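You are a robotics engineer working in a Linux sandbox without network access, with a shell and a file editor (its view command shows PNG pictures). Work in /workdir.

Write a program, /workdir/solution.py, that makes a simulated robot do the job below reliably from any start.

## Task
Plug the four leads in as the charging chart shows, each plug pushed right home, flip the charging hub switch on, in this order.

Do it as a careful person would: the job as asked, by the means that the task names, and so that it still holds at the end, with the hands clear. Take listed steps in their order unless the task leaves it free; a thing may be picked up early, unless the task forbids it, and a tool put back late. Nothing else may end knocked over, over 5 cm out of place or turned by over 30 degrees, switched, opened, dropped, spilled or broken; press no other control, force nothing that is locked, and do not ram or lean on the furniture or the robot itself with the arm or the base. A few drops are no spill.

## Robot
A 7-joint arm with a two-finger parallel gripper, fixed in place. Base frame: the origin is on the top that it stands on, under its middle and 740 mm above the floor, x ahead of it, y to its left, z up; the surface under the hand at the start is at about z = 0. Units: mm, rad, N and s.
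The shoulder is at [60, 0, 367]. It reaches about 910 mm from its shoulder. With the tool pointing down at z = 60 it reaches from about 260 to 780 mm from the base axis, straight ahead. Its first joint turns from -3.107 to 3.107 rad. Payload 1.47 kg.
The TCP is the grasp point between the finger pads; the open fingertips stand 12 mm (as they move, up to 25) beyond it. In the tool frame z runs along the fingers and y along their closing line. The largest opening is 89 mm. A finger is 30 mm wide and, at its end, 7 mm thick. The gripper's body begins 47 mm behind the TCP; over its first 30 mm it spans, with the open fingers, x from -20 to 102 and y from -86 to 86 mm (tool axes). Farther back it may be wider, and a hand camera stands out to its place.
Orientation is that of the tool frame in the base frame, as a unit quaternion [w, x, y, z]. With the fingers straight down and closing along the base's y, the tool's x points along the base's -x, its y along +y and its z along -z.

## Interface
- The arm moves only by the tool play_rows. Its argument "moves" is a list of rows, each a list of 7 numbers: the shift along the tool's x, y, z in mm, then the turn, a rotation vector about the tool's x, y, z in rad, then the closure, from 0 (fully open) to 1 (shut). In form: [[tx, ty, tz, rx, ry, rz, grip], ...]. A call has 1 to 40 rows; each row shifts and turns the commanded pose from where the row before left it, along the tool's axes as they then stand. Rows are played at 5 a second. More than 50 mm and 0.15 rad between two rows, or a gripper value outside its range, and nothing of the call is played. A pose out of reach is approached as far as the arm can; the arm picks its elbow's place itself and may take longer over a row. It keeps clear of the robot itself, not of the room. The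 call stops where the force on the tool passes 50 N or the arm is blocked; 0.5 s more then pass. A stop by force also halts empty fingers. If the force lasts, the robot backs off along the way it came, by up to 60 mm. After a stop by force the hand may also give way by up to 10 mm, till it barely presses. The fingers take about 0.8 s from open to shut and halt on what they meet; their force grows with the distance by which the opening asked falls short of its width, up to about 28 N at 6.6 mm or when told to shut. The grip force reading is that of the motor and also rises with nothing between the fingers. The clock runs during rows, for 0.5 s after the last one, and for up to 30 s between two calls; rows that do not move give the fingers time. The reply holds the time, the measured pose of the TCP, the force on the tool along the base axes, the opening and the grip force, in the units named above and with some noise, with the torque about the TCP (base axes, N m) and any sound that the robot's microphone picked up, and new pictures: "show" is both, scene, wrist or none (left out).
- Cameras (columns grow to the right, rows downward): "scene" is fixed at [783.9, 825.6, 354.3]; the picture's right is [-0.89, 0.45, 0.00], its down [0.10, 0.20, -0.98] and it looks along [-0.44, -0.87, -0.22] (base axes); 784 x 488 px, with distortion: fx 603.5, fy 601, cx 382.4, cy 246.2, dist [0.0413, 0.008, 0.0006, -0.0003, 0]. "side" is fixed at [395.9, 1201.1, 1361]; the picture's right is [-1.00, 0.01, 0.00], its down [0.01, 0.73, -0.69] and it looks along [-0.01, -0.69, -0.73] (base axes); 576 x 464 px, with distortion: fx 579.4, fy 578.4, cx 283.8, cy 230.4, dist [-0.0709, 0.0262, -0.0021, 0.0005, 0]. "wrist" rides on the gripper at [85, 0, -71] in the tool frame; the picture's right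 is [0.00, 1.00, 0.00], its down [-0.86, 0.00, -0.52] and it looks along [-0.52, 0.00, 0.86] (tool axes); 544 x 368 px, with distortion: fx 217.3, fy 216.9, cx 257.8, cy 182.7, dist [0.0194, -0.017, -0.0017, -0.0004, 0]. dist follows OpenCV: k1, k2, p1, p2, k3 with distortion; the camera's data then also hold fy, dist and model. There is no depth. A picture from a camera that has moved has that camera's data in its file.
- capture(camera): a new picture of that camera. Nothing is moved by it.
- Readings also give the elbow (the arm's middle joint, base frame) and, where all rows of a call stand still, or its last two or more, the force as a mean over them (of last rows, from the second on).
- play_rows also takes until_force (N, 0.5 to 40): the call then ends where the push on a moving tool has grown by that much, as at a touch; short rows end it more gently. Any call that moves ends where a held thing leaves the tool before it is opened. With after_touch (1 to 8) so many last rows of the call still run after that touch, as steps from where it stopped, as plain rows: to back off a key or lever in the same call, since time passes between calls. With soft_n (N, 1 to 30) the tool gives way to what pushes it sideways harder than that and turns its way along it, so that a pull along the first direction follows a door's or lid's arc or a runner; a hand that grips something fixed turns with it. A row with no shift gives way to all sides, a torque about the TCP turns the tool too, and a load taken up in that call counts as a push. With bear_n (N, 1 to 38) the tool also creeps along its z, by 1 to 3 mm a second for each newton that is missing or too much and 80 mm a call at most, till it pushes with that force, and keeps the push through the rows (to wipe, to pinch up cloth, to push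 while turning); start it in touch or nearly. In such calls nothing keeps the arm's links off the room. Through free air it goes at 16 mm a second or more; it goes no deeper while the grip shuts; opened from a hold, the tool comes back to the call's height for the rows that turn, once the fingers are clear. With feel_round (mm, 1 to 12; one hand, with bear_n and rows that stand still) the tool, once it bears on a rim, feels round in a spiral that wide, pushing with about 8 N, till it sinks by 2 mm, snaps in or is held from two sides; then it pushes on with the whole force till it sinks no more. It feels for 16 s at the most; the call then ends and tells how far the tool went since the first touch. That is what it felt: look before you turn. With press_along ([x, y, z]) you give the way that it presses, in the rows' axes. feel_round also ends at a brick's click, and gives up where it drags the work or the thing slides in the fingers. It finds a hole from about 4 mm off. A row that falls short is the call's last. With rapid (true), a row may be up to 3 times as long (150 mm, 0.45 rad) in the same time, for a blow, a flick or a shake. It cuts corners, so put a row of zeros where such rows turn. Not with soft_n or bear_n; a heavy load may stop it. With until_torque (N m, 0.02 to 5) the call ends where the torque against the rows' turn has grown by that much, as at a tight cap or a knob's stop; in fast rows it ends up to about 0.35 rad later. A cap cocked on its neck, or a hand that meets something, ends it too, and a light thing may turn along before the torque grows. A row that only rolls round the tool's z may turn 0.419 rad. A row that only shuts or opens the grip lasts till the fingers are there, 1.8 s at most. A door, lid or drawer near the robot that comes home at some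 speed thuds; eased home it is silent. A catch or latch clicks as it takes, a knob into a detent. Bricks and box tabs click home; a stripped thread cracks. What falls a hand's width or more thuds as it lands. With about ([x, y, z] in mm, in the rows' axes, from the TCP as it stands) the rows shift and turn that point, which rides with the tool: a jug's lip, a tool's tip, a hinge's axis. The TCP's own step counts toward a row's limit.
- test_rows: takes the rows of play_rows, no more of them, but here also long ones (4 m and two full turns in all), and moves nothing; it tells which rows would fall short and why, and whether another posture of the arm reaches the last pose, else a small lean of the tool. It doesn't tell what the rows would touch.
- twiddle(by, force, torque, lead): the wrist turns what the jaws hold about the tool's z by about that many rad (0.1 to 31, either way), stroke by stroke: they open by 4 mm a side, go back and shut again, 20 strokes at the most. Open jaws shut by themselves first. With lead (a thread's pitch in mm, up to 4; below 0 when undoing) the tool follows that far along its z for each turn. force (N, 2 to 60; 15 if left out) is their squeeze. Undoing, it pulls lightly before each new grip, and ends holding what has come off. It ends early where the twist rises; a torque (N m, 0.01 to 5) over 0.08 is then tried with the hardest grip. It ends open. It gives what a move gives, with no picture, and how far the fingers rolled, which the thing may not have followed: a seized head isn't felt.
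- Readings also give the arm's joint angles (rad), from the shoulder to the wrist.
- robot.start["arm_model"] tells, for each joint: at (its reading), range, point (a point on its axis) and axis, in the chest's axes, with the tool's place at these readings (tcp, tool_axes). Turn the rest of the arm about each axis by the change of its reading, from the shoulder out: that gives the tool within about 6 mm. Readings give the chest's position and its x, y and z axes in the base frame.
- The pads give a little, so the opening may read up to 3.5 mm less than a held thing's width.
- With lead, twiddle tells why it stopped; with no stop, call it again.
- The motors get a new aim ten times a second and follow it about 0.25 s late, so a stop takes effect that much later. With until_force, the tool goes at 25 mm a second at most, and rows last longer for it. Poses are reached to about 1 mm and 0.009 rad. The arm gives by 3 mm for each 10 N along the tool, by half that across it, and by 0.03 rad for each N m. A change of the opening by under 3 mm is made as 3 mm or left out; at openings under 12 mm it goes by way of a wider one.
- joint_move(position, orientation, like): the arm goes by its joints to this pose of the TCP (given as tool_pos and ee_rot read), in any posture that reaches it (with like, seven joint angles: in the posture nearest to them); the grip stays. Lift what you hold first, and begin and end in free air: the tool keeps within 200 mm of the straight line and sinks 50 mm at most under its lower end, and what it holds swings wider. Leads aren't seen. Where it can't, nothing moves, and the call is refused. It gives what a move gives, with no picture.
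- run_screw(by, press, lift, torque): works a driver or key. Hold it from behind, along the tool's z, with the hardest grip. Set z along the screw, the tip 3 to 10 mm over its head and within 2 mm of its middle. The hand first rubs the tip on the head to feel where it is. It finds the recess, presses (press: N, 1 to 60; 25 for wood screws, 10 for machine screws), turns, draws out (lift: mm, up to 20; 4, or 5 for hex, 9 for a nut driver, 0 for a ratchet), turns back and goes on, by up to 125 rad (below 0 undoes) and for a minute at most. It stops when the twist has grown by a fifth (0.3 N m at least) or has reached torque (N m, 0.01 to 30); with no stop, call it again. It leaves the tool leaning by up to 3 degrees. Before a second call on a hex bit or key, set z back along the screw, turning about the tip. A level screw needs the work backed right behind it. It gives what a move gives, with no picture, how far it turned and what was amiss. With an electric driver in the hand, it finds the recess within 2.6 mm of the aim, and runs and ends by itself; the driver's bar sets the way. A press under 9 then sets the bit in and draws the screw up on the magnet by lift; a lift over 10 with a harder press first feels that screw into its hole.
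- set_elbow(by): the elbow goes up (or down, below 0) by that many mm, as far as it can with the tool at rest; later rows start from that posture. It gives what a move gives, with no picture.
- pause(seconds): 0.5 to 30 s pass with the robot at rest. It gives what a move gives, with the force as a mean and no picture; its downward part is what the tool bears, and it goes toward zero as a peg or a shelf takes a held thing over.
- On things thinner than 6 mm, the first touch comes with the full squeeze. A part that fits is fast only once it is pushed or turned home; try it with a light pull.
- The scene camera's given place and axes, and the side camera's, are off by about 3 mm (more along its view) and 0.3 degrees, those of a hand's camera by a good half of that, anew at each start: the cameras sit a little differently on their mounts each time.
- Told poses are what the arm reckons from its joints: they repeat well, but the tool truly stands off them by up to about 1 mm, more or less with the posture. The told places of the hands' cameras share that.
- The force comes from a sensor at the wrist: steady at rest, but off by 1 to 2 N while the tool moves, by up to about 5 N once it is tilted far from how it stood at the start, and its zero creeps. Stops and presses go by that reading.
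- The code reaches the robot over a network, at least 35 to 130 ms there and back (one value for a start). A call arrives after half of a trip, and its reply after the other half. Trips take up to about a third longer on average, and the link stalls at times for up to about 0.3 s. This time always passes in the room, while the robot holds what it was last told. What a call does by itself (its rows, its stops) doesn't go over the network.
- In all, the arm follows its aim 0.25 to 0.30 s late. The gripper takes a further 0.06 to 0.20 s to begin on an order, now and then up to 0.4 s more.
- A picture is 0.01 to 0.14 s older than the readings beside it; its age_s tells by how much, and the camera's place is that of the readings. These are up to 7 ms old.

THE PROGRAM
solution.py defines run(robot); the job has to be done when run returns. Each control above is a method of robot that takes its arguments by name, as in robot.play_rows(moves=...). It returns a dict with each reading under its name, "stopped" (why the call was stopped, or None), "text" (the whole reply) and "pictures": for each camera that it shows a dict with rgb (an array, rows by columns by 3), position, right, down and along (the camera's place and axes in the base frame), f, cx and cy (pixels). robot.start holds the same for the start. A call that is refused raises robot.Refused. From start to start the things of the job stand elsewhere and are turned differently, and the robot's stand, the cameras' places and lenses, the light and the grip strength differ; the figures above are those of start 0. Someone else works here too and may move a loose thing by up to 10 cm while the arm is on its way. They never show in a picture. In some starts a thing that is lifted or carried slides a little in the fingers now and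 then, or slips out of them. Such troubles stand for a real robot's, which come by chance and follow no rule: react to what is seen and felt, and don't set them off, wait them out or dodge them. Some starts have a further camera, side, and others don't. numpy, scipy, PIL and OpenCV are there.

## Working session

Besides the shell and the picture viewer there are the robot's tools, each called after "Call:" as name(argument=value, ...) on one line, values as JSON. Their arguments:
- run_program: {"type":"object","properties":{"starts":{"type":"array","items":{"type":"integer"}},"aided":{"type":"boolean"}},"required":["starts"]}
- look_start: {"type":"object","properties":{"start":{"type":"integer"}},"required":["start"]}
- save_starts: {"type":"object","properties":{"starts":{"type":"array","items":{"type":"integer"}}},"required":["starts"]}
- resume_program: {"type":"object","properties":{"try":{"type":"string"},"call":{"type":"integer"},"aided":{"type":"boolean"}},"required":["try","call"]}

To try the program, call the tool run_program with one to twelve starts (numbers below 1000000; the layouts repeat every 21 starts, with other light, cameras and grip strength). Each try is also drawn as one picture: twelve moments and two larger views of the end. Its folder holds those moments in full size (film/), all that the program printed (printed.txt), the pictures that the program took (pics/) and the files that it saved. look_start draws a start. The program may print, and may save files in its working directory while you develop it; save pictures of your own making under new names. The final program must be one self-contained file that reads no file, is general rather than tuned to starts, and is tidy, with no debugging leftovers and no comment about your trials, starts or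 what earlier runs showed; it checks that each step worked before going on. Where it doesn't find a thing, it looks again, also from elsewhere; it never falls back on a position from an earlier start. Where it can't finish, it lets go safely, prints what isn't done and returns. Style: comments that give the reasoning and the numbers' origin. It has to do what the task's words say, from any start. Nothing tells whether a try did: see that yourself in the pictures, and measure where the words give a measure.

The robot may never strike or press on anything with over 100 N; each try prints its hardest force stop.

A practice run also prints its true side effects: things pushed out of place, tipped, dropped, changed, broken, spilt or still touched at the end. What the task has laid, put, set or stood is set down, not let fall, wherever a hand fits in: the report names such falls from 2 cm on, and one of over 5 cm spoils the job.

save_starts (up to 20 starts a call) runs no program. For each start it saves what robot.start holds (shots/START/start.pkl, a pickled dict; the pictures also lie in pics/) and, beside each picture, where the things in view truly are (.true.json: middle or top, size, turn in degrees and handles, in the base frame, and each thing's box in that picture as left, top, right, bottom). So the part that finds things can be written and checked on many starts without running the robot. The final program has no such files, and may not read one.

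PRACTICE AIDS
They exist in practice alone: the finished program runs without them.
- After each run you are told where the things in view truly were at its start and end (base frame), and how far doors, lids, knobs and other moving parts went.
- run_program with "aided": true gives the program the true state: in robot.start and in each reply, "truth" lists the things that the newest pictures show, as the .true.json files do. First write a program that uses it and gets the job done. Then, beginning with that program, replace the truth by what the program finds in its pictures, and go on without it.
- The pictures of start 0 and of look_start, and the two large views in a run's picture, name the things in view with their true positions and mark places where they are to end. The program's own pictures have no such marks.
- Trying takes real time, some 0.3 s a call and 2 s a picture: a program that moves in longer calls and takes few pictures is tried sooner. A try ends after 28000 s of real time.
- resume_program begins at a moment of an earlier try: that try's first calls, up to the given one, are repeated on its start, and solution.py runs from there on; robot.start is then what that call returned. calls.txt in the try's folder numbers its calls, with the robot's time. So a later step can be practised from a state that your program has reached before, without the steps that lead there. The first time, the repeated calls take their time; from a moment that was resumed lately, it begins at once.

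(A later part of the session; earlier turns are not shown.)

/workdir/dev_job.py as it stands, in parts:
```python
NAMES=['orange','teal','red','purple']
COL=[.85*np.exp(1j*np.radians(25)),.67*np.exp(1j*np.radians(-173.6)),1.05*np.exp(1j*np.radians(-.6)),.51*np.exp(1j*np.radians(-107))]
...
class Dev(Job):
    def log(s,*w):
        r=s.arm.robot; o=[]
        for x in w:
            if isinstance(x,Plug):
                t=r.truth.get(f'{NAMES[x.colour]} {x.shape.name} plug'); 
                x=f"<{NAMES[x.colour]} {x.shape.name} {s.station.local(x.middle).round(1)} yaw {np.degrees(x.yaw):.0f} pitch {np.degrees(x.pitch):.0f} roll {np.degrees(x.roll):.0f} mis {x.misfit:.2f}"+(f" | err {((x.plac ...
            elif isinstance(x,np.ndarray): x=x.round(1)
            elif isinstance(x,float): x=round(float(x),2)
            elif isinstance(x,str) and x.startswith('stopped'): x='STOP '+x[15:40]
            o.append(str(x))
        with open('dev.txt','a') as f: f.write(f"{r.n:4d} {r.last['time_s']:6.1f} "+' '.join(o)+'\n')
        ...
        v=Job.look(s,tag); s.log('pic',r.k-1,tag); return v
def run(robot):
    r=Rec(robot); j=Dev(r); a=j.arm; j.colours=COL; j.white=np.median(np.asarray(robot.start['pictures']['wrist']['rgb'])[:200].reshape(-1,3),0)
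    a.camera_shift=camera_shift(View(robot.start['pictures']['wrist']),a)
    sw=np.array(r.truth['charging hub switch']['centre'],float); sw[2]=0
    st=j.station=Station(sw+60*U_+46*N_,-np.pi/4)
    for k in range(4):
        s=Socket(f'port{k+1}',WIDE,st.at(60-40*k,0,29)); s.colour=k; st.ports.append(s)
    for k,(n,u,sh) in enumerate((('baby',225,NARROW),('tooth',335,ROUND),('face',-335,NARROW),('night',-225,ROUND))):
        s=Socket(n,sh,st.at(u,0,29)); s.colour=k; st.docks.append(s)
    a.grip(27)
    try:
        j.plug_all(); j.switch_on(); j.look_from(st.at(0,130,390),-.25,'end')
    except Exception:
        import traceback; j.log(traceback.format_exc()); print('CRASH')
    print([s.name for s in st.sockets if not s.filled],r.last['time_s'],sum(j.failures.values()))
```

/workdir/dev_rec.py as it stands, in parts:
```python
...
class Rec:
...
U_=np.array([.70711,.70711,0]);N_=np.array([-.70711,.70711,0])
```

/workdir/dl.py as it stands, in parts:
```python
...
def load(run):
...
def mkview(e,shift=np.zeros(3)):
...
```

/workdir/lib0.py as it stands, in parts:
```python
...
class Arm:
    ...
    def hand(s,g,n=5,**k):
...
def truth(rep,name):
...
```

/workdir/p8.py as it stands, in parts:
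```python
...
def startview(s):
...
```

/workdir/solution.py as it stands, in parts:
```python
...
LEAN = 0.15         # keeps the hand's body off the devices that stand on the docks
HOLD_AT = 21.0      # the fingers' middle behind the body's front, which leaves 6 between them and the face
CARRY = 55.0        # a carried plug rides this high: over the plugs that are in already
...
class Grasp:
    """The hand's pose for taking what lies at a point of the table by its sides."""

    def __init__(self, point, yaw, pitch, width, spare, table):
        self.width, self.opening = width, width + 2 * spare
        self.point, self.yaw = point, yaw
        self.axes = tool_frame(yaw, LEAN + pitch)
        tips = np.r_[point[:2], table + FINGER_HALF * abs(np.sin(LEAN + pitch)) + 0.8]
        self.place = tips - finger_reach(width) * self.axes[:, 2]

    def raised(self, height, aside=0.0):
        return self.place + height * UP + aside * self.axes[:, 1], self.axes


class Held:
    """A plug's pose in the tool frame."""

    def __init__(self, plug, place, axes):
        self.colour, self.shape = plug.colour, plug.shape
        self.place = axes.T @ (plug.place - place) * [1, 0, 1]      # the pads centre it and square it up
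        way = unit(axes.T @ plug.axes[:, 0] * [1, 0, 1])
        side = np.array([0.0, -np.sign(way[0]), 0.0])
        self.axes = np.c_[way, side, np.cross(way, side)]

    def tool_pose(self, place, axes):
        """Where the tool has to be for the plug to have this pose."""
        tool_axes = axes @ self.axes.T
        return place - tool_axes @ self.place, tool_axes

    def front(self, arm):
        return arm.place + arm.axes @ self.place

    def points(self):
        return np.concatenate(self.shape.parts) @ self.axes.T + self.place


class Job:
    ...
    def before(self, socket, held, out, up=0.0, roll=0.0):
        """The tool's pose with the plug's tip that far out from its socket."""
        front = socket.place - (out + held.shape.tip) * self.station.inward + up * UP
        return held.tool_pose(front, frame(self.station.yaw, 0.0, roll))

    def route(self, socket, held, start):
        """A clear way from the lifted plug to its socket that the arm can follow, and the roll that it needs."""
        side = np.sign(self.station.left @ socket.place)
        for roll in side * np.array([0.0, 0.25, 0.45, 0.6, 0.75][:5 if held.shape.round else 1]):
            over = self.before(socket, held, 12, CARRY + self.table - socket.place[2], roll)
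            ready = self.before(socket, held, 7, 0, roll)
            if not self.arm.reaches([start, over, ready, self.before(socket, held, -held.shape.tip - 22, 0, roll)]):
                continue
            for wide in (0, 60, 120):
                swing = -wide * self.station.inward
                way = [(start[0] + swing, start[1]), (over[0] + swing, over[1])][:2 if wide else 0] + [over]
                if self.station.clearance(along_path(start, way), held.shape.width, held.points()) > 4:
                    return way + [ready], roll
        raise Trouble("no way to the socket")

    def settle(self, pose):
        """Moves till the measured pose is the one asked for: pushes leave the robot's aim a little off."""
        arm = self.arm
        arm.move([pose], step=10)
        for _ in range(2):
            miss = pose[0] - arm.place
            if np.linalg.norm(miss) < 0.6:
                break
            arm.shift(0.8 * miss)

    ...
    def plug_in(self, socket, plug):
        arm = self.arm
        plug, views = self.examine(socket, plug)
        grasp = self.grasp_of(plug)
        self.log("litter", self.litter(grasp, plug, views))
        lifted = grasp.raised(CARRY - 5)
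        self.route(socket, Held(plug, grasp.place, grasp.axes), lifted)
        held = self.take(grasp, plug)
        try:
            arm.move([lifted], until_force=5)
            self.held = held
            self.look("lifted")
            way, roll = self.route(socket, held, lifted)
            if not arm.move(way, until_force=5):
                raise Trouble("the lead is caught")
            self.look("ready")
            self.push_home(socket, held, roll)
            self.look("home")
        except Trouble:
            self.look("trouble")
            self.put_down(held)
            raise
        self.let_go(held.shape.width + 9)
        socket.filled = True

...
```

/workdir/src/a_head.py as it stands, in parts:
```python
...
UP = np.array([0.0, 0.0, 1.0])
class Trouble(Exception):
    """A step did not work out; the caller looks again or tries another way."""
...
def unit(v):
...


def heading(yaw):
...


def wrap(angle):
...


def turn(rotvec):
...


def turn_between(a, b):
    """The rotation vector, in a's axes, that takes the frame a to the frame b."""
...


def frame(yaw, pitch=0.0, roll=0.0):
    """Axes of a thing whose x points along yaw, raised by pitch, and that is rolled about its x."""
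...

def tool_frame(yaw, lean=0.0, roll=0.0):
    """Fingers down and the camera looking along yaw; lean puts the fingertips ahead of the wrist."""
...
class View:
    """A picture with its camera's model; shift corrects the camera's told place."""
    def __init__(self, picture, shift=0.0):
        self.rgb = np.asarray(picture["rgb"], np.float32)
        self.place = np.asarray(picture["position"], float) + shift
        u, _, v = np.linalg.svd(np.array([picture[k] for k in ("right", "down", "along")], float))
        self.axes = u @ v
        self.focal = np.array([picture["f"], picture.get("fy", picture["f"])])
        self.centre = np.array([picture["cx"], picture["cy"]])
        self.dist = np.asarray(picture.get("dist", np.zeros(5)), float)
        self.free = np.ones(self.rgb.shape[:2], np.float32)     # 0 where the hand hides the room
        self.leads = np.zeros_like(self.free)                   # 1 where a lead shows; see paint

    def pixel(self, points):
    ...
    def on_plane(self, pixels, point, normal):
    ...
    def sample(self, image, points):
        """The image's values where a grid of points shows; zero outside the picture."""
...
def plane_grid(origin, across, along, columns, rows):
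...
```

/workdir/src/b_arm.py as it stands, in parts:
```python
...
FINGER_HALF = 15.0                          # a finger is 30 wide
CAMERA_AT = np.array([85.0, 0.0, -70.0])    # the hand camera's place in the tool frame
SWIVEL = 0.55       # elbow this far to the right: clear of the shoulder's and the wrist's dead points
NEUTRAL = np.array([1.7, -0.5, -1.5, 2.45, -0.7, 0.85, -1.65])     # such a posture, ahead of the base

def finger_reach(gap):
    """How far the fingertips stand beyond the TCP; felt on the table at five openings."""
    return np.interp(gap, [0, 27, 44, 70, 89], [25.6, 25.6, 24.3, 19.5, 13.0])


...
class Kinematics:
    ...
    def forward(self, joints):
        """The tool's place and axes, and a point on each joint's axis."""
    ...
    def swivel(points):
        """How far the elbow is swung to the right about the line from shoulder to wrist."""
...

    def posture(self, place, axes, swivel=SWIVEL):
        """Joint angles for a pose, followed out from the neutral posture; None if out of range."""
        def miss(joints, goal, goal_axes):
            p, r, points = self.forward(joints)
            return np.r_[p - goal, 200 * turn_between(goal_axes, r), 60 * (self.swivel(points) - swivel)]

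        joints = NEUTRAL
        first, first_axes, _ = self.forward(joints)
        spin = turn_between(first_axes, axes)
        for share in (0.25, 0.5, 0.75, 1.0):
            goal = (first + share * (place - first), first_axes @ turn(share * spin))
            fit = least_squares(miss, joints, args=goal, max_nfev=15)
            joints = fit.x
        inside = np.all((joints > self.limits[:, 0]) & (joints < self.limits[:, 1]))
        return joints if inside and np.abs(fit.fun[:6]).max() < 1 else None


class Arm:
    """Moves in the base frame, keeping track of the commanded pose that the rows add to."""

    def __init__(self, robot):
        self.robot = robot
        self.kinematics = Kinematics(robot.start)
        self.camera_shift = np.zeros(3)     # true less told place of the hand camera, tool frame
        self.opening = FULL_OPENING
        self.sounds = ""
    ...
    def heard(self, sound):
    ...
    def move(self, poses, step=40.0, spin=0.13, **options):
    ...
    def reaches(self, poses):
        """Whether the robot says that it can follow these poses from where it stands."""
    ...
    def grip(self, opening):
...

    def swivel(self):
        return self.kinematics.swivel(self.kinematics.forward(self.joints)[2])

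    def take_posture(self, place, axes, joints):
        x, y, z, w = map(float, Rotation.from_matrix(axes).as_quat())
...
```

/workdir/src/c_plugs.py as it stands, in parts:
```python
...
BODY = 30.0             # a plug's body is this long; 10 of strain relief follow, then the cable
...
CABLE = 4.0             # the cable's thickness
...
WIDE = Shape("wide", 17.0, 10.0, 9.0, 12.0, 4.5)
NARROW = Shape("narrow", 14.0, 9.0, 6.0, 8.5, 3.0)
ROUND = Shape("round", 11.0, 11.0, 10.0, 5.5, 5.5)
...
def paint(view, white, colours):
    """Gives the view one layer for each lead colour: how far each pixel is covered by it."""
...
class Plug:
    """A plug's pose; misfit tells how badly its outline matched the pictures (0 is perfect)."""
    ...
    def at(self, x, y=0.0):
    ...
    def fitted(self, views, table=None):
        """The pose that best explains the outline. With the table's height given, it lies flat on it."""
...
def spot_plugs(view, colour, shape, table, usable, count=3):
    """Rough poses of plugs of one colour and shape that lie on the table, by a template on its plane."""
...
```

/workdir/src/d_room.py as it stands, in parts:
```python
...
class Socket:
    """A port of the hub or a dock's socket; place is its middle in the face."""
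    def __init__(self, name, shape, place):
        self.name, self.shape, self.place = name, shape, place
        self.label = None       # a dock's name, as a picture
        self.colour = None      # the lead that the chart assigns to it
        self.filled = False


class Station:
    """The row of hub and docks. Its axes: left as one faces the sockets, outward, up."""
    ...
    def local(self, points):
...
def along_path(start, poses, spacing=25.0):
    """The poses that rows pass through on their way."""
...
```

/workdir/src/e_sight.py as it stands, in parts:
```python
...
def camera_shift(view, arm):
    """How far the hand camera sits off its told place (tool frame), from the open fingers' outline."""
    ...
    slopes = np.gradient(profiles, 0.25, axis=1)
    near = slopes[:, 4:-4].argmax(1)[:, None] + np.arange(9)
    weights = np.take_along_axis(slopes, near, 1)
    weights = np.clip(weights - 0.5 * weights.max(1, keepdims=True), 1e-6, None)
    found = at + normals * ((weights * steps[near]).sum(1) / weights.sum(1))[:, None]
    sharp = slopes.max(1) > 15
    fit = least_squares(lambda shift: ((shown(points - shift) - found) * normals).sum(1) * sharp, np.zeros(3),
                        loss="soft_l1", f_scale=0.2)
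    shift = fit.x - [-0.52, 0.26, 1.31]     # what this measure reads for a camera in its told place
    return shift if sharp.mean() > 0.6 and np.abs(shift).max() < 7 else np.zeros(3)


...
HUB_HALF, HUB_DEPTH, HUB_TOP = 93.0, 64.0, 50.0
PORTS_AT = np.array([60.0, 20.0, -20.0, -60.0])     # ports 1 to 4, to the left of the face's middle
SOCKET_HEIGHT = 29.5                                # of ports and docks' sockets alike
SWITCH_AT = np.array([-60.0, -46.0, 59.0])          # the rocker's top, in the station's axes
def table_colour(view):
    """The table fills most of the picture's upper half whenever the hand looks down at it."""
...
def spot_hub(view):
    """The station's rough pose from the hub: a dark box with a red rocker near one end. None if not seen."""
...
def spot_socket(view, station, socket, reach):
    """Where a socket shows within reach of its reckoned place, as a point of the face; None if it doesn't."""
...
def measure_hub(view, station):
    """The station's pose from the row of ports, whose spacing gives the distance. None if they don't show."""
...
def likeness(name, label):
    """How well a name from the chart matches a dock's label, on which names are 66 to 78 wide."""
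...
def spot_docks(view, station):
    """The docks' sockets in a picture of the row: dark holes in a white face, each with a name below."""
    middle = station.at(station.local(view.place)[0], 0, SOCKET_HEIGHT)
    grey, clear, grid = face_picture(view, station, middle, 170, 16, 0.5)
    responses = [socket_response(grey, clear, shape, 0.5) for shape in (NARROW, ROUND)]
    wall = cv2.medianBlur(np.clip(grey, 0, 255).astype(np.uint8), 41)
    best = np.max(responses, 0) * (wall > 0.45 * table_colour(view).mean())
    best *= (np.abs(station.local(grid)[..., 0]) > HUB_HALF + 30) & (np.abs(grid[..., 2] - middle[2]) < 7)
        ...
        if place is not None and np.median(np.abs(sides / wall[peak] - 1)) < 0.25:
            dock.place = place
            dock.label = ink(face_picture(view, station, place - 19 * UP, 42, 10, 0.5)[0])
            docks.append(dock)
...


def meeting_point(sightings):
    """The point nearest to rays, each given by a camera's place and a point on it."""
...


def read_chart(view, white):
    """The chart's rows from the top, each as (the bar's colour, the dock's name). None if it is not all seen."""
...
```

```bash
cd /workdir; python3 - <<'E'
s=open('src/a_head.py').read()
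s=s.replace('self.centre = np.array([picture["cx"], picture["cy"]])','self.centre = np.array([picture["cx"], picture["cy"]]) - 0.5       # counted from the first pixel\'s middle')
open('src/a_head.py','w').write(s)
s=open('src/b_arm.py').read()
a=s.index("SWIVEL = "); b=s.index("def finger_reach")
s=s[:a]+'''SWIVELS = (0.7, 1.05, 0.4)      # elbow swung this far to the right: clear of the shoulder's and wrist's dead points
NEUTRAL = np.array([-1.3, 0.6, 1.4, 2.45, -1.0, 0.8, -1.5])     # such a posture, ahead of the base


'''+s[b:]
a=s.index("    def posture"); b=s.index("class Arm")
s=s[:a]+'''    def solve(self, place, axes, swivel):
        """Joint angles for a pose, followed out from the neutral posture; None if it is too far."""
        def miss(joints, goal, goal_axes):
            p, r, points = self.forward(joints)
            return np.r_[p - goal, 200 * turn_between(goal_axes, r), 60 * (self.swivel(points) - swivel)]

        joints = NEUTRAL
        first, first_axes, _ = self.forward(joints)
        spin = turn_between(first_axes, axes)
        for share in (0.33, 0.67, 1.0):
            goal = (first + share * (place - first), first_axes @ turn(share * spin))
            fit = least_squares(miss, joints, args=goal, max_nfev=15)
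            joints = fit.x
        return joints if np.abs(fit.fun[:6]).max() < 1 else None

    def posture(self, place, axes):
        """Joint angles with room to spare at every joint, if need be with the hand turned the long way round."""
        solutions = []
        for k in range(2 * len(SWIVELS)):
            if k < len(SWIVELS):
                solutions.append(self.solve(place, axes, SWIVELS[k]))
            joints = solutions[k % len(SWIVELS)]
            if joints is None:
                continue
            if k >= len(SWIVELS):
                joints = np.r_[joints[:6], wrap(joints[6])]
            if np.all((joints > self.limits[:, 0] + 0.08) & (joints < self.limits[:, 1] - 0.06)):
                return joints
        return None


'''+s[b:]
s=s.replace('''    def swivel(self):
        return self.kinematics.swivel(self.kinematics.forward(self.joints)[2])

''','')
open('src/b_arm.py','w').write(s)

s=open('src/c_plugs.py').read()
s+='''

def follow_cable(view, plug, table, length=100):
    """Points on the cable behind a plug, 10 apart, each with the way toward the plug."""
    point, yaw, passed = np.r_[plug.at(-BODY - 8)[:2], table + CABLE / 2], plug.yaw, []
    bends = np.linspace(-0.5, 0.5, 15)
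    for _ in range(length // 10):
        ahead = np.array([point - np.outer((6, 10, 14), heading(yaw + bend)) for bend in bends])
        cover = view.sample(view.layers[plug.colour], ahead).mean(1)
        if cover.max() > 0.5:
            best = np.argmax(ndimage.uniform_filter1d(cover, 3) - 0.2 * np.abs(bends))
            yaw += bends[best]
            passed.append((ahead[best, 1], yaw))
        elif view.sample(view.leads, ahead)[len(bends) // 2].max() < 0.5:   # lost, not just crossed by another
            break
        point = point - 10 * heading(yaw)
    return passed


def front_edge(view, held):
    """How far down the picture, in pixels, a held plug's body ends from where it should; None if it isn't there."""
    place, axes = view.tool
    column, row = view.pixel(place + axes @ (held.place + held.axes @ [-0.7, 0, held.shape.height / 2 - 0.7]))
    steps = np.arange(-24, 16, 0.25)
    across = column + np.linspace(-0.3, 0.3, 9) * held.shape.width
    cover = ndimage.map_coordinates(view.layers[held.colour], np.meshgrid(row + steps, across), order=1).mean(0)
    drop = np.convolve(cover, np.r_[-np.linspace(0.5, 1.5, 20), np.linspace(1.5, 0.5, 20)] / 20, "valid")
    return steps[drop.argmax() + 20] if drop.max() > 0.45 else None
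'''
open('src/c_plugs.py','w').write(s)

s=open('src/e_sight.py').read()
a=s.index("def meeting_point"); b=s.index("def read_chart")
s=s[:a]+s[b:]
s=s.replace("            dock.place = place\n","            dock.place, dock.seen_from = place, view.place\n")
s=s.replace("[-0.52, 0.26, 1.31]","[MEANSHIFT]")
open('src/e_sight.py','w').write(s.replace("[MEANSHIFT]","[0,0,0]"))
s=open('src/d_room.py').read()
s=s.replace("        self.label = None       # a dock's name, as a picture\n","        self.label = self.seen_from = None      # a dock's name as a picture, and the camera's place for it\n")
s=s.replace("        self.filled = False\n","        self.filled = self.home = False         # a plug sticks in it; that plug is right home\n        self.failures = 0\n")
open('src/d_room.py','w').write(s)
E
python3 - <<'E'
from p8 import *
X=np.array([startview(s)[1] for s in range(40)]); print(X.mean(0).round(2).tolist(),X.std(0).round(2))
s=open('src/e_sight.py').read().replace("[0,0,0]",str(X.mean(0).round(1).tolist())); open('src/e_sight.py','w').write(s)
E
cat > src/f_hand.py <<'E'


# ---------------------------------------------------------------- grasps

LEAN = 0.15         # keeps the hand's body off the devices that stand on the docks
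HOLD_AT = 21.0      # the fingers' middle behind the body's front, which leaves 6 between them and the face
CARRY = 55.0        # a carried plug rides this high: over the plugs that are in already
HOVER = 60.0        # from this height the camera sees the whole plug past the fingers


class Grasp:
    """The hand's pose for taking what lies at a point of the table by its sides."""

    def __init__(self, point, yaw, width, spare, table, lean=LEAN):
        self.point, self.yaw, self.width, self.opening = point, yaw, width, width + 2 * spare
        self.table, self.axes = table, tool_frame(yaw, lean)
        tips = np.r_[point[:2], table + FINGER_HALF * abs(np.sin(lean))]
        self.place = tips - finger_reach(width) * self.axes[:, 2]

    def raised(self, height, back=0.0):
        return self.place + height * UP - back * heading(self.yaw), self.axes

    def patch(self, along, across):
        return plane_grid(np.r_[self.point[:2], self.table + CABLE / 2], heading(self.yaw),
                          heading(self.yaw + np.pi / 2), along, across)

    def litter(self, view, plug):
        """The area of lead (mm2) that the fingers would land on or pinch, other than the plug itself."""
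        across = np.arange(self.width / 2 + 2, self.opening / 2 + 8.5)
        patch = self.patch(np.arange(-FINGER_HALF - 1, FINGER_HALF + 2), np.r_[-across, across])
        pixels = view.pixel(patch).reshape(-1, 2)
        own = np.maximum(plug.depth(view, pixels, 0), plug.depth(view, pixels, 1)).reshape(patch.shape[:2])
        between = self.patch(np.arange(-FINGER_HALF, FINGER_HALF), np.arange(-self.width / 2, self.width / 2))
        others = view.leads - view.layers[plug.colour]
        return ((view.sample(view.leads, patch) * (own < -1.5)).sum() + view.sample(others, between).sum()
                + 0.2 * (1 - view.sample(view.free, patch)).sum())


class Held:
    """A plug's pose in the tool frame."""

    def __init__(self, plug, place, axes):
        self.colour, self.shape = plug.colour, plug.shape
        self.place = axes.T @ (plug.place - place) * [1, 0, 1]      # the pads centre it and square it up
        way = unit(axes.T @ plug.axes[:, 0] * [1, 0, 1])
        side = np.array([0.0, -np.sign(way[0]), 0.0])
        self.axes = np.c_[way, side, np.cross(way, side)]
        self.edge = 0.0     # what front_edge read while the plug still lay on the table

    def tool_pose(self, place, axes):
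        """Where the tool has to be for the plug to have this pose."""
        tool_axes = axes @ self.axes.T
        return place - tool_axes @ self.place, tool_axes

    def front(self, arm):
        return arm.place + arm.axes @ self.place

    def points(self):
        return np.concatenate(self.shape.parts) @ self.axes.T + self.place
E
cat > src/g_job.py <<'E'


# ---------------------------------------------------------------- getting about and looking

class Worker:
    """The arm with what it knows of the table: moves clear of things and takes pictures."""

    def __init__(self, robot):
        self.arm = Arm(robot)
        self.first_view = View(robot.start["pictures"]["wrist"])
        self.arm.camera_shift = camera_shift(self.first_view, self.arm)
        self.white = table_colour(self.first_view)
        self.station = None
        self.colours = []
        self.touches = [0.0]    # heights at which the table was felt; it is told to be at about 0

    def log(self, *words):
        pass

    @property
    def table(self):
        return float(np.median(self.touches))

    def look(self, tag=""):
        view = self.arm.look()
        if self.colours:
            paint(view, self.white, self.colours)
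        return view

    def clearance(self, poses, gap=None, held=None):
        if self.station is None:    # nothing on the table is taller than the chart, 265
            return min(place[2] for place, _ in poses) - 290
        return self.station.clearance(poses, self.arm.gap if gap is None else gap, held)

    def swing_is_clear(self, first, last):
        """Whether the hand stays clear while the joints go evenly from one posture to the other."""
        count = int(3 + np.abs(last - first).max() / 0.12)
        poses = [self.arm.kinematics.forward(joints)[:2] for joints in np.linspace(first, last, count)]
        ends = [poses[0], poses[-1]]
        high_enough = min(place[2] for place, _ in poses) > min(min(place[2] for place, _ in ends) - 12, 130)
        return high_enough and self.clearance(poses) > min(25.0, self.clearance(ends) - 4)

    def travel(self, place, axes):
        """Goes to a pose by the joints, so that the arm arrives in its usual posture."""
        arm = self.arm
        goal = arm.kinematics.posture(place, axes)
        if goal is None or self.clearance([(place, axes)]) < 8:
            raise Trouble("out of reach")
        above = np.r_[place[:2], max(place[2] + 40, 330.0)]
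        for attempt in range(3):
            if attempt and arm.place[2] < 400:
                arm.shift(110 * UP - (35 * self.station.inward if self.station else 0))
            for stops in ([place], [above, place]):
                postures = [arm.joints] + [arm.kinematics.posture(stop, axes) for stop in stops[:-1]] + [goal]
                if postures[1] is None or not all(map(self.swing_is_clear, postures, postures[1:])):
                    self.log("swing not clear", attempt, len(stops))
                    continue
                try:
                    for stop, joints in zip(stops, postures[1:]):
                        arm.take_posture(stop, axes, joints)
                except arm.robot.Refused as e:
                    self.log("refused", str(e)[:150])
                    continue
                if not arm.stopped and np.linalg.norm(arm.place - place) < 10:
                    return
                self.log("travel fell short", arm.stopped)
        raise Trouble("no clear way for the arm")

    def look_from(self, camera, turns, tag=""):
        """A picture with the camera at a place, in the first of the hand's turns that the arm can take."""
        for axes in turns:
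            try:
                self.travel(camera - axes @ CAMERA_AT, axes)
            except Trouble:
                continue
            return self.look(tag)
        return None

    def look_at_row(self, left, out, up, lean, tag=""):
        """A picture toward the row from a place in its axes; a far place is reached by rolling the hand."""
        camera = self.station.at(left, out, up)
        side = np.sign(self.station.left @ camera)
        return self.look_from(camera, [tool_frame(self.station.yaw, lean, side * roll) for roll in (0, 0.3, 0.6)], tag)

    # ---- learning the station

    def find_hub(self):
        """Looks down from several places till the hub shows, then measures its ports from the front."""
        stands = [None] + [(np.array([x, y, 450.0]), yaw) for x, y in ((360, 100), (360, -120), (480, 0), (360, 300))
                           for yaw in (-0.8, 0.3)]
        for stand in stands:
            self.station = None
            view = self.look_from(stand[0], [tool_frame(stand[1], -0.2)], "find") if stand else self.look("find")
            self.station = spot_hub(view) if view else None
            if self.station is None:
                continue
            for left, out, up in ((0, 165, 115), (50, 150, 100), (-50, 150, 130)):
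                view = self.look_at_row(left, out, up, 0.5, "hub")
                measured = measure_hub(view, self.station) if view else None
                if measured:
                    self.station = measured
                    return
        raise Trouble("the hub was not found")

    def find_chart(self):
        """The chart leans behind the hub; its rows give the leads' colours and the docks' names."""
        for left, out, up in ((20, 15, 330), (-60, 25, 350), (100, 25, 350), (20, 70, 400), (-140, 50, 380), (190, 50, 380)):
            view = self.look_at_row(left, out, up, 0.55, "chart")
            rows = read_chart(view, self.white) if view else None
            if rows:
                self.colours = [colour for colour, _ in rows]
                return [name for _, name in rows]
        raise Trouble("the chart could not be read")

    def find_docks(self, names):
        """Looks along the row on both sides of the hub till every name of the chart is found on a dock."""
        seen = []
        for left, out, up in ((260, 180, 130), (-260, 170, 130), (190, 200, 150), (-190, 180, 150),
                              (330, 160, 110), (-320, 150, 110)):
            view = self.look_at_row(left, out, up, 0.5, "docks")
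            seen += spot_docks(view, self.station) if view else []
            scores = np.array([[likeness(name, dock.label) for name in names] for dock in seen]).reshape(-1, len(names))
            scores = np.where(scores == scores.max(1, keepdims=True), scores, 0)
            if len(seen) and scores.max(0).min() > 0.6:     # a wrong name matches by 0.5 at most, the right one by 0.8
                docks = [seen[k] for k in scores.argmax(0)]
                if min(np.linalg.norm(a.place - b.place) for a, b in itertools.combinations(docks, 2)) > 50:
                    return docks
        raise Trouble("not all docks were found")

    def learn_station(self):
        self.find_hub()
        docks = self.find_docks(self.find_chart())
        hub = self.station
        # All sockets are level: where the docks' rays pass that height, the row's long line is found.
        level = hub.origin[2] + SOCKET_HEIGHT
        places = [d.seen_from + (d.place - d.seen_from) * (level - d.seen_from[2]) / (d.place[2] - d.seen_from[2]) for d in docks]
        lefts, outs, _ = hub.local(np.array(places + [hub.origin])).T
        station = self.station = Station(hub.origin * [1, 1, 0], hub.yaw + np.arctan(np.polyfit(lefts, outs, 1)[0]))
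        station.ports = [Socket(f"hub port {k + 1}", WIDE, station.at(left, 0, SOCKET_HEIGHT)) for k, left in enumerate(PORTS_AT)]
        station.docks = docks
        for row, (port, dock) in enumerate(zip(station.ports, docks)):
            ray = dock.place - dock.seen_from
            dock.place = dock.seen_from + ray * ((station.origin - dock.seen_from) @ station.inward / (ray @ station.inward))
            dock.place[2] = SOCKET_HEIGHT
            dock.name = f"the dock of chart row {row + 1}"
            port.colour = dock.colour = row

    # ---- finding the plugs

    def seated(self, socket):
        return Plug(socket.colour, socket.shape, socket.place, self.station.yaw)

    def loose_plugs(self, view, colour):
        """The lead's plugs that are not in yet, as far as the picture shows them: {socket: plug}."""
        sockets = [s for s in self.station.sockets if s.colour == colour]

        def usable(points):
            ok = self.station.local(points)[..., 1] > 2
            for socket in sockets:
                if socket.filled:
                    shown = view.on_plane(view.pixel(self.seated(socket).middle), points[0, 0], UP)
                    ok &= np.linalg.norm(points - shown, axis=-1) > 20
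            return ok

        def cost(plugs):
            found = [plug for plug in plugs if plug]
            if len(found) == 2 and np.linalg.norm(found[0].middle - found[1].middle) < 11:
                return np.inf
            return sum(plug.misfit if plug else 0.4 for plug in plugs)

        wanted = [s for s in sockets if not s.filled]
        options = [[plug.fitted([view], self.table) for plug in spot_plugs(view, colour, s.shape, self.table, usable)]
                   + [None] for s in wanted]
        return {s: plug for s, plug in zip(wanted, min(itertools.product(*options), key=cost)) if plug}

    def survey(self, enough):
        """The loose plugs, {socket: (plug, view)}; looks from more places till enough are found."""
        found = {}
        wanted = [s for s in self.station.sockets if not s.filled]
        for left, out in ((0, 120), (0, 300), (230, 130), (-230, 120), (120, 60), (-120, 60)):
            view = self.look_at_row(left, out, 390, -0.3, "survey")
            for colour in {s.colour for s in wanted if s not in found} if view else ():
                seen = self.loose_plugs(view, colour)
                if len(seen) >= sum(s.colour == colour for s in found):
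                    found.update({s: (plug, view) for s, plug in seen.items()})
            if enough(found) or len(found) == len(wanted):
                break
        return found

    def look_down_on(self, point, yaw, tag=""):
        """A close picture from straight above a point, if possible with the hand turned to yaw."""
        for height in (190, 280):
            for way in (yaw, self.station.yaw, np.arctan2(point[1], point[0])):
                turns = [tool_frame(way, lean) for lean in (-0.3, -0.05)]
                view = self.look_from(np.r_[point[:2], height], turns, tag)
                if view:
                    return view
        raise Trouble("no place to look from")

    def examine(self, socket, plug):
        """Finds a plug again from close above; someone may have moved it since it was seen."""
        for _ in range(3):
            view = self.look_down_on(plug.at(-BODY - 5), plug.yaw, "top")
            seen = self.loose_plugs(view, socket.colour).get(socket)
            if seen is None:
                break
            self.log("top", seen)
            if np.linalg.norm(seen.middle - plug.middle) < 30:
                return seen, view
            plug = seen
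        raise Trouble("the plug is not where it was seen")

    def stands_out(self, socket, view):
        """How far a socket's plug stands out from home in a picture; None if there is no plug."""
        seated = self.seated(socket)
        plug = seated.fitted([view], socket.place[2] - socket.shape.height / 2)
        out, aside, _ = (seated.place - plug.place) @ seated.axes
        self.log("check", socket.name, out, aside, plug.misfit)
        return out if plug.misfit < 0.35 and abs(aside) < 4 and abs(wrap(plug.yaw - seated.yaw)) < 0.3 else None
E
cat > src/h_work.py <<'E'


# ---------------------------------------------------------------- the job

LEAD_REACH = 370.0      # a plug can lie this far from its lead's other socket: 440 of cable, less the bends
PULL_LIMIT = 4.5        # a carry stops at this pull; a plug may come out of its socket from 5 N on
GRIP_PUSH = 19.0        # pushed harder than about 27 N, a plug slides in the fingers
FULL_PUSH = 42.0        # plugs need up to 35 N, and the robot stops by itself at 50
# Where to try, left and up, when the tip meets the face; a socket takes a tip from about 2 off.
SEARCH = ((0, 0), (0, 2.2), (0, -2.2), (-2.5, 0), (2.5, 0), (0, 4.4), (0, -4.4), (-2.5, 2.5), (2.5, 2.5))


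class Job(Worker):

    # ---- taking and laying down

    def can_take(self, grasp):
        return (self.clearance([grasp.raised(0), grasp.raised(HOVER)], grasp.opening) > 3
                and self.clearance([grasp.raised(HOVER)], grasp.opening) > 8
                and self.arm.kinematics.posture(*grasp.raised(HOVER)) is not None)

    def take(self, grasp, stand_off):
        """Lowers the open fingers till they feel the table, and shuts them. Gives the pose before shutting."""
        arm = self.arm
        arm.opening = grasp.opening
        arm.move([grasp.raised(HOVER), grasp.raised(45)])
        arm.move([grasp.raised(18)], until_force=3)
        self.settle(grasp.raised(16))
        arm.shift(-21 * UP, step=4, until_force=2.5)
        felt = arm.place[2] - grasp.place[2] + grasp.table + 0.7        # the arm gives by that much at the touch
        self.log("touch", (arm.place - grasp.place) @ frame(grasp.yaw), arm.force, arm.stopped)
        if abs(felt - self.table) < 2:
            self.touches.append(felt)
        elif felt - self.table > stand_off:
            arm.move([grasp.raised(HOVER)])
            raise Trouble("a finger landed on something")
        arm.shift(0.7 * UP)
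        pose = arm.place, arm.axes
        arm.grip(0.0)
        self.log("gap", arm.gap)
        return pose

    def let_go(self, opening):
        self.arm.grip(opening)
        self.arm.shift(-22 * self.arm.axes[:, 2])
        self.arm.shift(45 * UP)

    def lower_and_let_go(self, width):
        self.arm.shift(-(self.arm.place[2] - self.table) * UP, until_force=2.5)
        self.arm.shift(0.7 * UP)
        self.let_go(width + 9)

    def lift(self, grasp, plug, view):
        """Lifts what is held; from under another lead it is first drawn out backward."""
        front = np.linalg.norm(plug.place[:2] - grasp.point[:2]) + plug.shape.tip
        ahead = plane_grid(np.r_[plug.at(plug.shape.tip)[:2], self.table + 8], -heading(plug.yaw),
                           heading(plug.yaw + np.pi / 2), np.arange(-2, max(front - 10, 16)), np.arange(-8, 9))
        away = (grasp.place + 6 * UP - (front + 12) * heading(plug.yaw), grasp.axes)
        if view.sample(view.leads - view.layers[plug.colour], ahead).sum() > 12 and self.clearance([away]) > 3:
            self.log("draw out")
            self.arm.move([away], until_force=PULL_LIMIT)
        return self.arm.shift((grasp.place[2] + CARRY - 5 - self.arm.aim[2]) * UP, until_force=PULL_LIMIT)

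    def open_place(self, plug, views, least):
        """A shift that brings a plug to free table, within its lead's reach; at least that long."""
        anchors = [s.place for s in self.station.sockets if s.colour == plug.colour and s.filled]
        around = plane_grid(np.r_[plug.at(-20)[:2], self.table + 2], heading(plug.yaw), heading(plug.yaw + np.pi / 2),
                            np.arange(-32, 33, 2), np.arange(-26, 27, 2))

        def cost(shift):
            place = plug.middle + shift
            litter = np.mean([(view.sample(view.leads - 0.7 * view.layers[plug.colour], around + shift)
                               + 0.15 * (1 - view.sample(view.free, around + shift))).sum() for view in views]) * 4
            limits = [100 - self.station.local(place)[1], self.station.local(place)[1] - 300,
                      330 - np.linalg.norm(place[:2]), np.linalg.norm(place[:2]) - 700]
            limits += [np.linalg.norm(place - anchor) - LEAD_REACH for anchor in anchors]
            return litter + 5 * np.maximum(limits, 0).sum() + 0.25 * np.linalg.norm(shift) + 0.3 * shift @ heading(plug.yaw)

        shifts = [reach * heading(way) for reach in least + np.array([0, 30, 60, 100]) for way in np.arange(16) * np.pi / 8]
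        for shift in sorted(shifts, key=cost):
            over = self.arm.aim + shift, self.arm.aim_axes
            down = np.r_[over[0][:2], self.table + 25], over[1]
            if self.clearance(along_path((self.arm.aim, self.arm.aim_axes), [over, down])) > 3 and self.arm.reaches([over, down]):
                return shift
        return np.zeros(3)

    def lay_out(self, socket, plug, view, overview):
        """Takes a hemmed-in plug wherever the fingers fit, by its body or its cable, and lays it in the open."""
        spots = [(plug.at(-back), plug.yaw, plug.shape.width, 0.3 * abs(back - HOLD_AT)) for back in (HOLD_AT, 8, 15, 32)]
        spots += [(point, yaw, CABLE, 6 + 0.15 * np.linalg.norm(point - plug.middle))
                  for point, yaw in follow_cable(view, plug, self.table)[1:]]
        options = []
        for (point, yaw, width, cost), spare, flip in itertools.product(spots, (5.0, 3.0), (0, np.pi)):
            grasp = Grasp(point, yaw + flip, width, spare, self.table, 0.0)
            options.append((cost + grasp.litter(view, plug) + flip + 5 - spare + socket.failures * np.random.rand() * 4, grasp))
        options = [option for option in sorted(options, key=lambda option: option[0]) if self.can_take(option[1])][:1]
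        if not options:
            raise Trouble("the hand does not fit at the plug")
        grasp = options[0][1]
        self.log("lay out", options[0][0], grasp.width, np.linalg.norm(grasp.point - plug.place))
        self.arm.opening = grasp.opening
        self.travel(*grasp.raised(HOVER))
        self.take(grasp, 7.0)
        start = self.arm.aim
        if self.arm.gap > 1.5:
            self.lift(grasp, plug, view)
            lifted = Plug(plug.colour, plug.shape, plug.place + (self.arm.aim - start) * [1, 1, 0], plug.yaw)
            least = max(0.0, 60 - np.linalg.norm(lifted.place - plug.place))
            self.arm.shift(self.open_place(lifted, [overview], least), until_force=PULL_LIMIT)
        self.look("laid")
        self.lower_and_let_go(grasp.width)

    def put_back(self, held, overview):
        """Lays a held plug on free table, to be taken afresh."""
        arm = self.arm
        if arm.gap < 3:
            return self.let_go(held.shape.width + 9)
        arm.shift((self.table + CARRY - held.front(arm)[2]) * UP, until_force=PULL_LIMIT)
        way = arm.axes @ held.axes[:, 0]
        plug = Plug(held.colour, held.shape, held.front(arm), np.arctan2(way[1], way[0]))
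        arm.shift(self.open_place(plug, [overview], 0.0), until_force=PULL_LIMIT)
        upright = held.tool_pose(held.front(arm), frame(plug.yaw))
        if arm.reaches([upright]):
            arm.move([upright])
        self.lower_and_let_go(held.shape.width)

    # ---- carrying and pushing home

    def before(self, socket, held, out, left=0.0, up=0.0, roll=0.0):
        """The tool's pose with the plug's tip that far out from its socket."""
        front = socket.place + np.array([left, out + held.shape.tip, up + self.table]) @ self.station.axes
        return held.tool_pose(front, frame(self.station.yaw, 0.0, roll))

    def route(self, socket, held, start):
        """A clear way from the lifted plug to its socket that the arm can follow, and the roll that it needs."""
        side = np.sign(self.station.left @ socket.place)
        way = start[1] @ held.axes[:, 0]
        short = wrap(self.station.yaw - np.arctan2(way[1], way[0]))
        # The last joint turns against the yaw; where its range ends, the hand goes round the long way.
        sweeps = sorted((short, short - np.sign(short) * 2 * np.pi), key=lambda sweep: abs(self.arm.joints[6] - sweep + 1.5))
        rolls = side * np.array([0.0, 0.25, 0.45, 0.6, 0.75][:5 if held.shape.round else 1])
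        for sweep, roll in itertools.product(sweeps, rolls):
            over = self.before(socket, held, 14, up=CARRY - SOCKET_HEIGHT, roll=roll)
            ends = [over, self.before(socket, held, 10, roll=roll)]
            half = turn(sweep / 2 * UP) @ start[1]
            for wide in (0, 70, 140):
                out = -wide * self.station.inward
                poses = [(start[0] + out, start[1]), ((start[0] + over[0]) / 2 + out, half), (over[0] + out, over[1])] + ends
                if self.clearance(along_path(start, poses[:-1]), held.shape.width, held.points()) < 4:
                    continue
                if self.arm.reaches([start] + poses + [self.before(socket, held, -held.shape.tip - 22, roll=roll)]):
                    self.log("route", np.degrees(sweep), roll, wide)
                    return poses, roll
        raise Trouble("no way to the socket")

    def settle(self, pose):
        """Moves till the measured pose is the one asked for: pushes leave the robot's aim a little off."""
        arm = self.arm
        arm.move([pose], step=10)
        for _ in range(2):
            miss = pose[0] - arm.place
            if np.linalg.norm(miss) < 0.8:
                break
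            arm.shift(0.7 * miss)

    def push(self, limit, give_up=lambda push: False):
        """Pushes inward in small steps, giving way to side loads, till the snap or the limit; then eases off."""
        arm, inward, rest = self.arm, self.station.inward, self.arm.force
        arm.shift(22 * inward, step=2, until_force=4)
        for _ in range(22):
            force = arm.force - rest
            push = -force @ inward
            self.log("  push", round(self.station.local(arm.place)[1], 1), self.station.axes @ force, arm.gap, arm.sounds)
            if arm.heard("snap") or push > limit or give_up(push):
                break
            arm.shift(2.5 * inward + np.clip(0.3 * (force + push * inward), -1.2, 1.2))
        arm.move([(arm.place, arm.aim_axes)], step=8)

    def enter(self, socket, held, roll, aside):
        """Gets the tip into its socket, trying round it where it meets the face, and pushes as the grip allows."""
        arm = self.arm

        def depth():
            return (held.front(arm) - socket.place) @ self.station.inward + held.shape.tip

        def stuck(push):    # a tip that has entered goes on by 2 mm or more as the push grows to 11 N
            depths.append(depth())
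            return depths[-1] > held.shape.tip + 3 or (push > 11 and not entered())

        def entered():
            return arm.heard("snap") or depths[-1] > min(depths[0] + 1.3, 2.5)

        for left, up in SEARCH:
            self.settle(self.before(socket, held, 6, left + aside, up, roll))
            arm.sounds, depths = "", []
            self.log("try", left, up, self.station.local(arm.place)[1] + depth())
            self.push(GRIP_PUSH, stuck)
            if entered():
                return
        self.settle(self.before(socket, held, 10, aside, 0, roll))
        raise Trouble("the tip did not find its socket")

    def push_from_behind(self, socket):
        """Pushes a plug that sticks in its socket by its shoulders, with the fingers either side of the cable."""
        arm, station = self.arm, self.station
        side = np.sign(station.left @ socket.place)
        axis = socket.place + self.table * UP - (socket.shape.tip + BODY + 5 + FINGER_HALF) * station.inward
        for roll in side * np.array([0.0, 0.25, 0.45, 0.6, 0.75][:5 if socket.shape.round else 1]):
            axes = tool_frame(station.yaw, LEAN, roll)
            place = axis - (finger_reach(0) - 7.5) * axes[:, 2]
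            if arm.reaches([(place, axes), (place + 40 * station.inward, axes)]):
                break
        arm.grip(socket.shape.width + 9)
        if np.linalg.norm(place - arm.place) > 50:
            self.travel(place + 55 * UP, axes)
        arm.move([(place, axes)], until_force=6)
        self.settle((place, axes))
        arm.grip(7.0)       # the strain relief is 7 thick at the body
        self.look("behind")
        arm.sounds = ""
        self.push(FULL_PUSH, lambda push: station.local(arm.place)[1] < BODY + FINGER_HALF - 4)
        arm.shift(-2 * station.inward)

    def has_slipped(self, held, view):
        edge = front_edge(view, held)
        self.log("edge", edge, held.edge, self.arm.gap)
        return edge is None or abs(edge - held.edge) > 2.5 or self.arm.gap < held.shape.width - 3

    def pick_up(self, socket, plug, view):
        """Takes a plug for plugging in; None if it does not lie well for that."""
        arm = self.arm
        grasps = [Grasp(plug.at(-HOLD_AT), plug.yaw, plug.shape.width, spare, self.table) for spare in (5.0, 3.0)]
        litter = [grasp.litter(view, plug) for grasp in grasps]
        self.log("litter", np.array(litter))
        grasp = grasps[litter[0] > litter[1] + 3]
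        if min(litter) > 10 or plug.misfit > 0.2 or socket.failures % 3 == 2 or not self.can_take(grasp):
            return None
        arm.opening = grasp.opening
        self.travel(*grasp.raised(HOVER))
        again = plug.fitted([self.look("hover")], self.table)
        self.log("hover", again)
        if again.misfit > 0.3 or np.linalg.norm(again.middle - plug.middle) > 12:
            raise Trouble("the plug has been moved")
        # The slanting view shifts a raised plug along its length, so that comes from the view from above.
        rise = (again.place - plug.place) @ plug.axes[:, 0]
        plug = Plug(plug.colour, plug.shape, again.place - rise * plug.axes[:, 0], again.yaw)
        grasp = Grasp(plug.at(-HOLD_AT), plug.yaw, plug.shape.width, (grasp.opening - grasp.width) / 2, self.table)
        if rise > 3:
            return None
        try:
            self.route(socket, Held(plug, grasp.place, grasp.axes), grasp.raised(CARRY - 5))
        except Trouble:
            return None
        held = Held(plug, *self.take(grasp, 2.5))
        held.edge = front_edge(self.look("shut"), held)
        self.log("edge", held.edge)
        if abs(arm.gap - grasp.width + 0.3) > 1.5 or held.edge is None or abs(held.edge + 2) > 6:
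            self.let_go(grasp.opening)
            raise Trouble("the fingers did not close on the plug as they should")
        self.lift(grasp, plug, view)
        return held

    def plug_in(self, socket, plug, overview):
        arm = self.arm
        plug, view = self.examine(socket, plug)
        held = self.pick_up(socket, plug, view)
        if held is None:
            socket.failures += 1
            return self.lay_out(socket, plug, view, overview)
        self.held = held
        try:
            if self.has_slipped(held, self.look("lifted")):
                raise Trouble("the plug has slipped")
            poses, roll = self.route(socket, held, (arm.aim, arm.aim_axes))
            if not arm.move(poses, until_force=PULL_LIMIT):
                self.log(arm.stopped, arm.force)
                raise Trouble("the lead is caught")
            view = self.look("ready")
            if self.has_slipped(held, view):
                raise Trouble("the plug has slipped")
            # Seen between the fingers the socket's side offset is exact; its height is better known from the table.
            seen = spot_socket(view, self.station, socket, 4.5)
            aside = 0.0 if seen is None else np.clip((seen - socket.place) @ self.station.left, -2.5, 2.5)
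            self.log("seen", None if seen is None else self.station.axes @ (seen - socket.place))
            socket.place = socket.place + aside * self.station.left
            self.enter(socket, held, roll, 0.0)
        except Trouble:
            self.look("trouble")
            self.put_back(held, overview)
            raise
        socket.filled = True
        self.finish(socket, arm.heard("snap"))

    def finish(self, socket, snapped=False):
        if not snapped:
            self.push_from_behind(socket)
        socket.home = self.arm.heard("snap")
        self.log("finish", socket.name, socket.home)
        self.let_go(socket.shape.width + 9)
        self.arm.sounds = ""

    # ---- the whole job

    def check(self, sockets):
        """Looks down on plugs that should be in, and notes those that are out or not right home."""
        for group in ([s for s in sockets if s in self.station.ports],
                      [s for s in sockets if self.station.local(s.place)[0] > HUB_HALF],
                      [s for s in sockets if self.station.local(s.place)[0] < -HUB_HALF]):
            if not group:
                continue
            left = self.station.local(np.mean([s.place for s in group], 0))[0]
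            views = (self.look_at_row(left - back * np.sign(left), out, up, 0.0, "check")
                     for back, out, up in ((0, 125, 200), (60, 130, 220), (120, 140, 260)))
            for view in filter(None, views):
                outs = {socket: self.stands_out(socket, view) for socket in group}
                group = [socket for socket in group if outs[socket] is None or outs[socket] > 3.5]
                if not group:
                    break
            for socket in group if view else ():
                socket.filled, socket.home = outs[socket] is not None, False

    def next_plug(self):
        """Chooses lead by lead, the dock's end first, so that few cables cross before the hub."""
        sockets = self.station.sockets
        begun = [s for s in sockets if not s.filled and s.failures < 4
                 and any(other.filled and other.colour == s.colour for other in sockets)]
        found = self.survey(lambda found: any(s in found for s in begun))

        def litter(socket):
            plug, view = found[socket]
            return Grasp(plug.at(-HOLD_AT), plug.yaw, plug.shape.width, 3.0, self.table).litter(view, plug)

        def cost(socket):
            plug, view = found[socket]
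            row = plane_grid(self.station.at(0, -8, HUB_TOP), self.station.left, self.station.inward,
                             np.arange(-380, 380, 2.0), np.arange(0, 8, 2.0))
            draped = view.sample(view.layers[socket.colour], row).sum() > 6
            lead = sum(min(litter(s), 60) for s in found if s.colour == socket.colour)
            return (min(litter(socket), 100) + 0.5 * lead + 100 * plug.misfit + 25 * socket.failures - 60 * draped
                    - 90 * (socket in begun) - 15 * (socket in self.station.docks) + 0.05 * self.station.local(plug.place)[1])

        if not found:
            raise Trouble("no loose plug is in sight")
        socket = min(found, key=cost)
        self.log("next", socket.name, {s.name[-7:]: round(cost(s)) for s in found})
        return socket, *found[socket]

    def plug_all(self):
        """True once all eight plugs have snapped home and are seen to be so."""
        sockets = self.station.sockets
        for _ in range(MAXTRIES):
            socket = None
            try:
                if self.arm.heard("pop") or all(s.home for s in sockets):
                    self.arm.sounds = ""
                    self.check([s for s in sockets if s.filled])
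                    if all(s.home for s in sockets):
                        return True
                short = [s for s in sockets if s.filled and not s.home]
                if short:
                    self.check(short[:1])
                    if short[0].filled:
                        self.finish(short[0])
                    continue
                socket, plug, overview = self.next_plug()
                self.plug_in(socket, plug, overview)
            except Trouble as trouble:
                self.log("TROUBLE", trouble)
                if socket:
                    socket.failures += 1
        return False

    def switch_on(self):
        """Presses the rocker's near half with the edge of the shut fingers till it clicks."""
        arm = self.arm
        arm.grip(0.0)
        axes = tool_frame(self.station.yaw, 0.4)
        place = self.station.at(*SWITCH_AT + [0, 9, 1]) - axes @ [FINGER_HALF, 0, finger_reach(0)]
        clear = place + 60 * UP - 40 * self.station.inward, axes
        self.travel(*clear)
        self.look("switch0")
        arm.move([(place + 15 * UP, axes)])
        arm.sounds = ""
        arm.shift(-25 * UP, until_force=2)
        for _ in range(14):
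            self.log("switch", arm.place - place, arm.force, arm.sounds)
            if arm.heard("click") or arm.force[2] > 38:
                break
            arm.shift(-1.5 * UP)
        arm.move([(place + 15 * UP, axes), clear])
        self.look("switch1")
        return arm.heard("click")
E
python3 - <<'E'
s=open('/workdir/dev_job.py').read()
s=s[:s.index("def run(robot)")]+'''MAXTRIES=18
def run(robot):
    r=Rec(robot); j=Dev(r); a=j.arm; ok=None; np.random.seed(1)
    try:
        j.learn_station(); st=j.station
        if 'charging hub switch' in r.truth:
            sw=np.array(r.truth['charging hub switch']['centre'],float); sw[2]=0; T=Station(sw+60*U_+46*N_,-np.pi/4)
            j.log('station',np.degrees(st.yaw),*[T.local(s.place) for s in st.sockets[::3]+st.docks],[d.shape.name for d in st.docks])
        for s,n in zip(st.sockets,'port1 port2 port3 port4 baby tooth face night'.split()): s.name=n
        a.grip(27)
        ok=j.plug_all() and j.switch_on(); j.look_at_row(0,120,390,-.3,'end')
        print(ok,[s.name for s in st.sockets if not s.home],sum(s.failures for s in st.sockets))
    except Exception:
        import traceback; j.log(traceback.format_exc()); print('CRASH')
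'''
s=s.replace("x=f\"<{NAMES[x.colour]} {x.shape.name} {s.station.local(x.middle).round(1)} yaw {np.degrees(x.yaw):.0f} pitch {np.degrees(x.pitch):.0f} roll {np.degrees(x.roll):.0f} mis","x=f\"<{NAMES[x.colour]} {x.shape.name} {s.station.local(x.middle)[:2].round()} yaw {np.degrees(wrap(x.yaw)):.0f} mis")
open('/workdir/dev_job.py','w').write(s)
E
sed -i 's/^SOCKET_HEIGHT = 29.5 /SOCKET_HEIGHT = 29.8 /' src/e_sight.py
cat > seg.sh <<'E'
#!/bin/sh
# seg.sh RUN N : log of the N-th attempt, compact
awk -v n=$2 '$3=="next"{k++} k==n' runs/$1/dev.txt | cut -c1-4,12-190 | sed 's/  */ /g; s/STOP.*//; s/\[ /[/g' | grep -v " pic [0-9]* \(survey\)" | awk '{ if ($2=="push") printf "%s%s%s%s ", $3,$4","$5","$6,$8,$9; else if ($2=="pic") printf "#%s ",$3; else {$1=""; printf "|%s ", $0}}'; echo
E
cat > sum.sh <<'E'
#!/bin/sh
for d in runs/$1_*; do printf "%s: " ${d##*start}; grep -E " next |TROUBLE|lay out|finish|behind| try |Error|draw out" $d/dev.txt | awk '{ if ($3=="next") printf " %s", $4; else if ($3=="lay") printf "(L%d)",$6; else if ($3=="draw") printf "(d)"; else if ($3=="try") printf "."; else if ($3=="pic") printf "B"; else if ($3=="finish") printf ($5=="True"?"+":"-"); else {$1="";$2="";$3=""; printf "[%s]", substr($0,8,22)} }'; echo " | $(tail -1 $d/printed.txt | cut -c1-80) $(tail -1 $d/dev.txt | cut -c5-11)"; done
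E
sh build.sh dev_job.py; python3 - <<'E'
from p8 import *
class H: pass
for s in (0,1,4,11,13,19):
    L=load(f'runs/008_start{s}'); w=table_colour(mkview(L[0])); o=[]
    for e in L:
        if e['tag'] in('lifted','ready'):
            c,n,hp,ha=e['extra']['held']; v=mkview(e,e['extra']['shift']); paint(v,w,COL); h=H(); h.colour,h.place,h.axes,h.shape=c,hp,ha,{'wide':WIDE,'narrow':NARROW,'round':ROUND}[n]
            o.append((n[0]+' ' if e['tag']=='lifted' else '')+str(front_edge(v,h))+(',' if e['tag']=='ready' else ''))
    print(s,*o)
E
```

```text
[-0.32, 0.02, 1.51] [1.3 1.1 1.8]
0 w -1.25 0.0, w -1.0 0.5, n -1.25 -1.25, w 0.0 0.5, n -0.5 -0.25, r 2.0 1.25, w 1.0 1.25,
1 w 1.0 0.0, r 1.25 1.5, w 1.75 1.5, n None
4 w 0.75 0.25, n 0.25 1.0,
11 w 0.25 0.75, r 2.0 0.5, w 1.25 1.25, r 1.5 0.0, w -0.75 0.5,
13 w -0.75 1.25, w 1.5 1.75,
19 r 0.5 0.5, w -2.0 -2.75,
```

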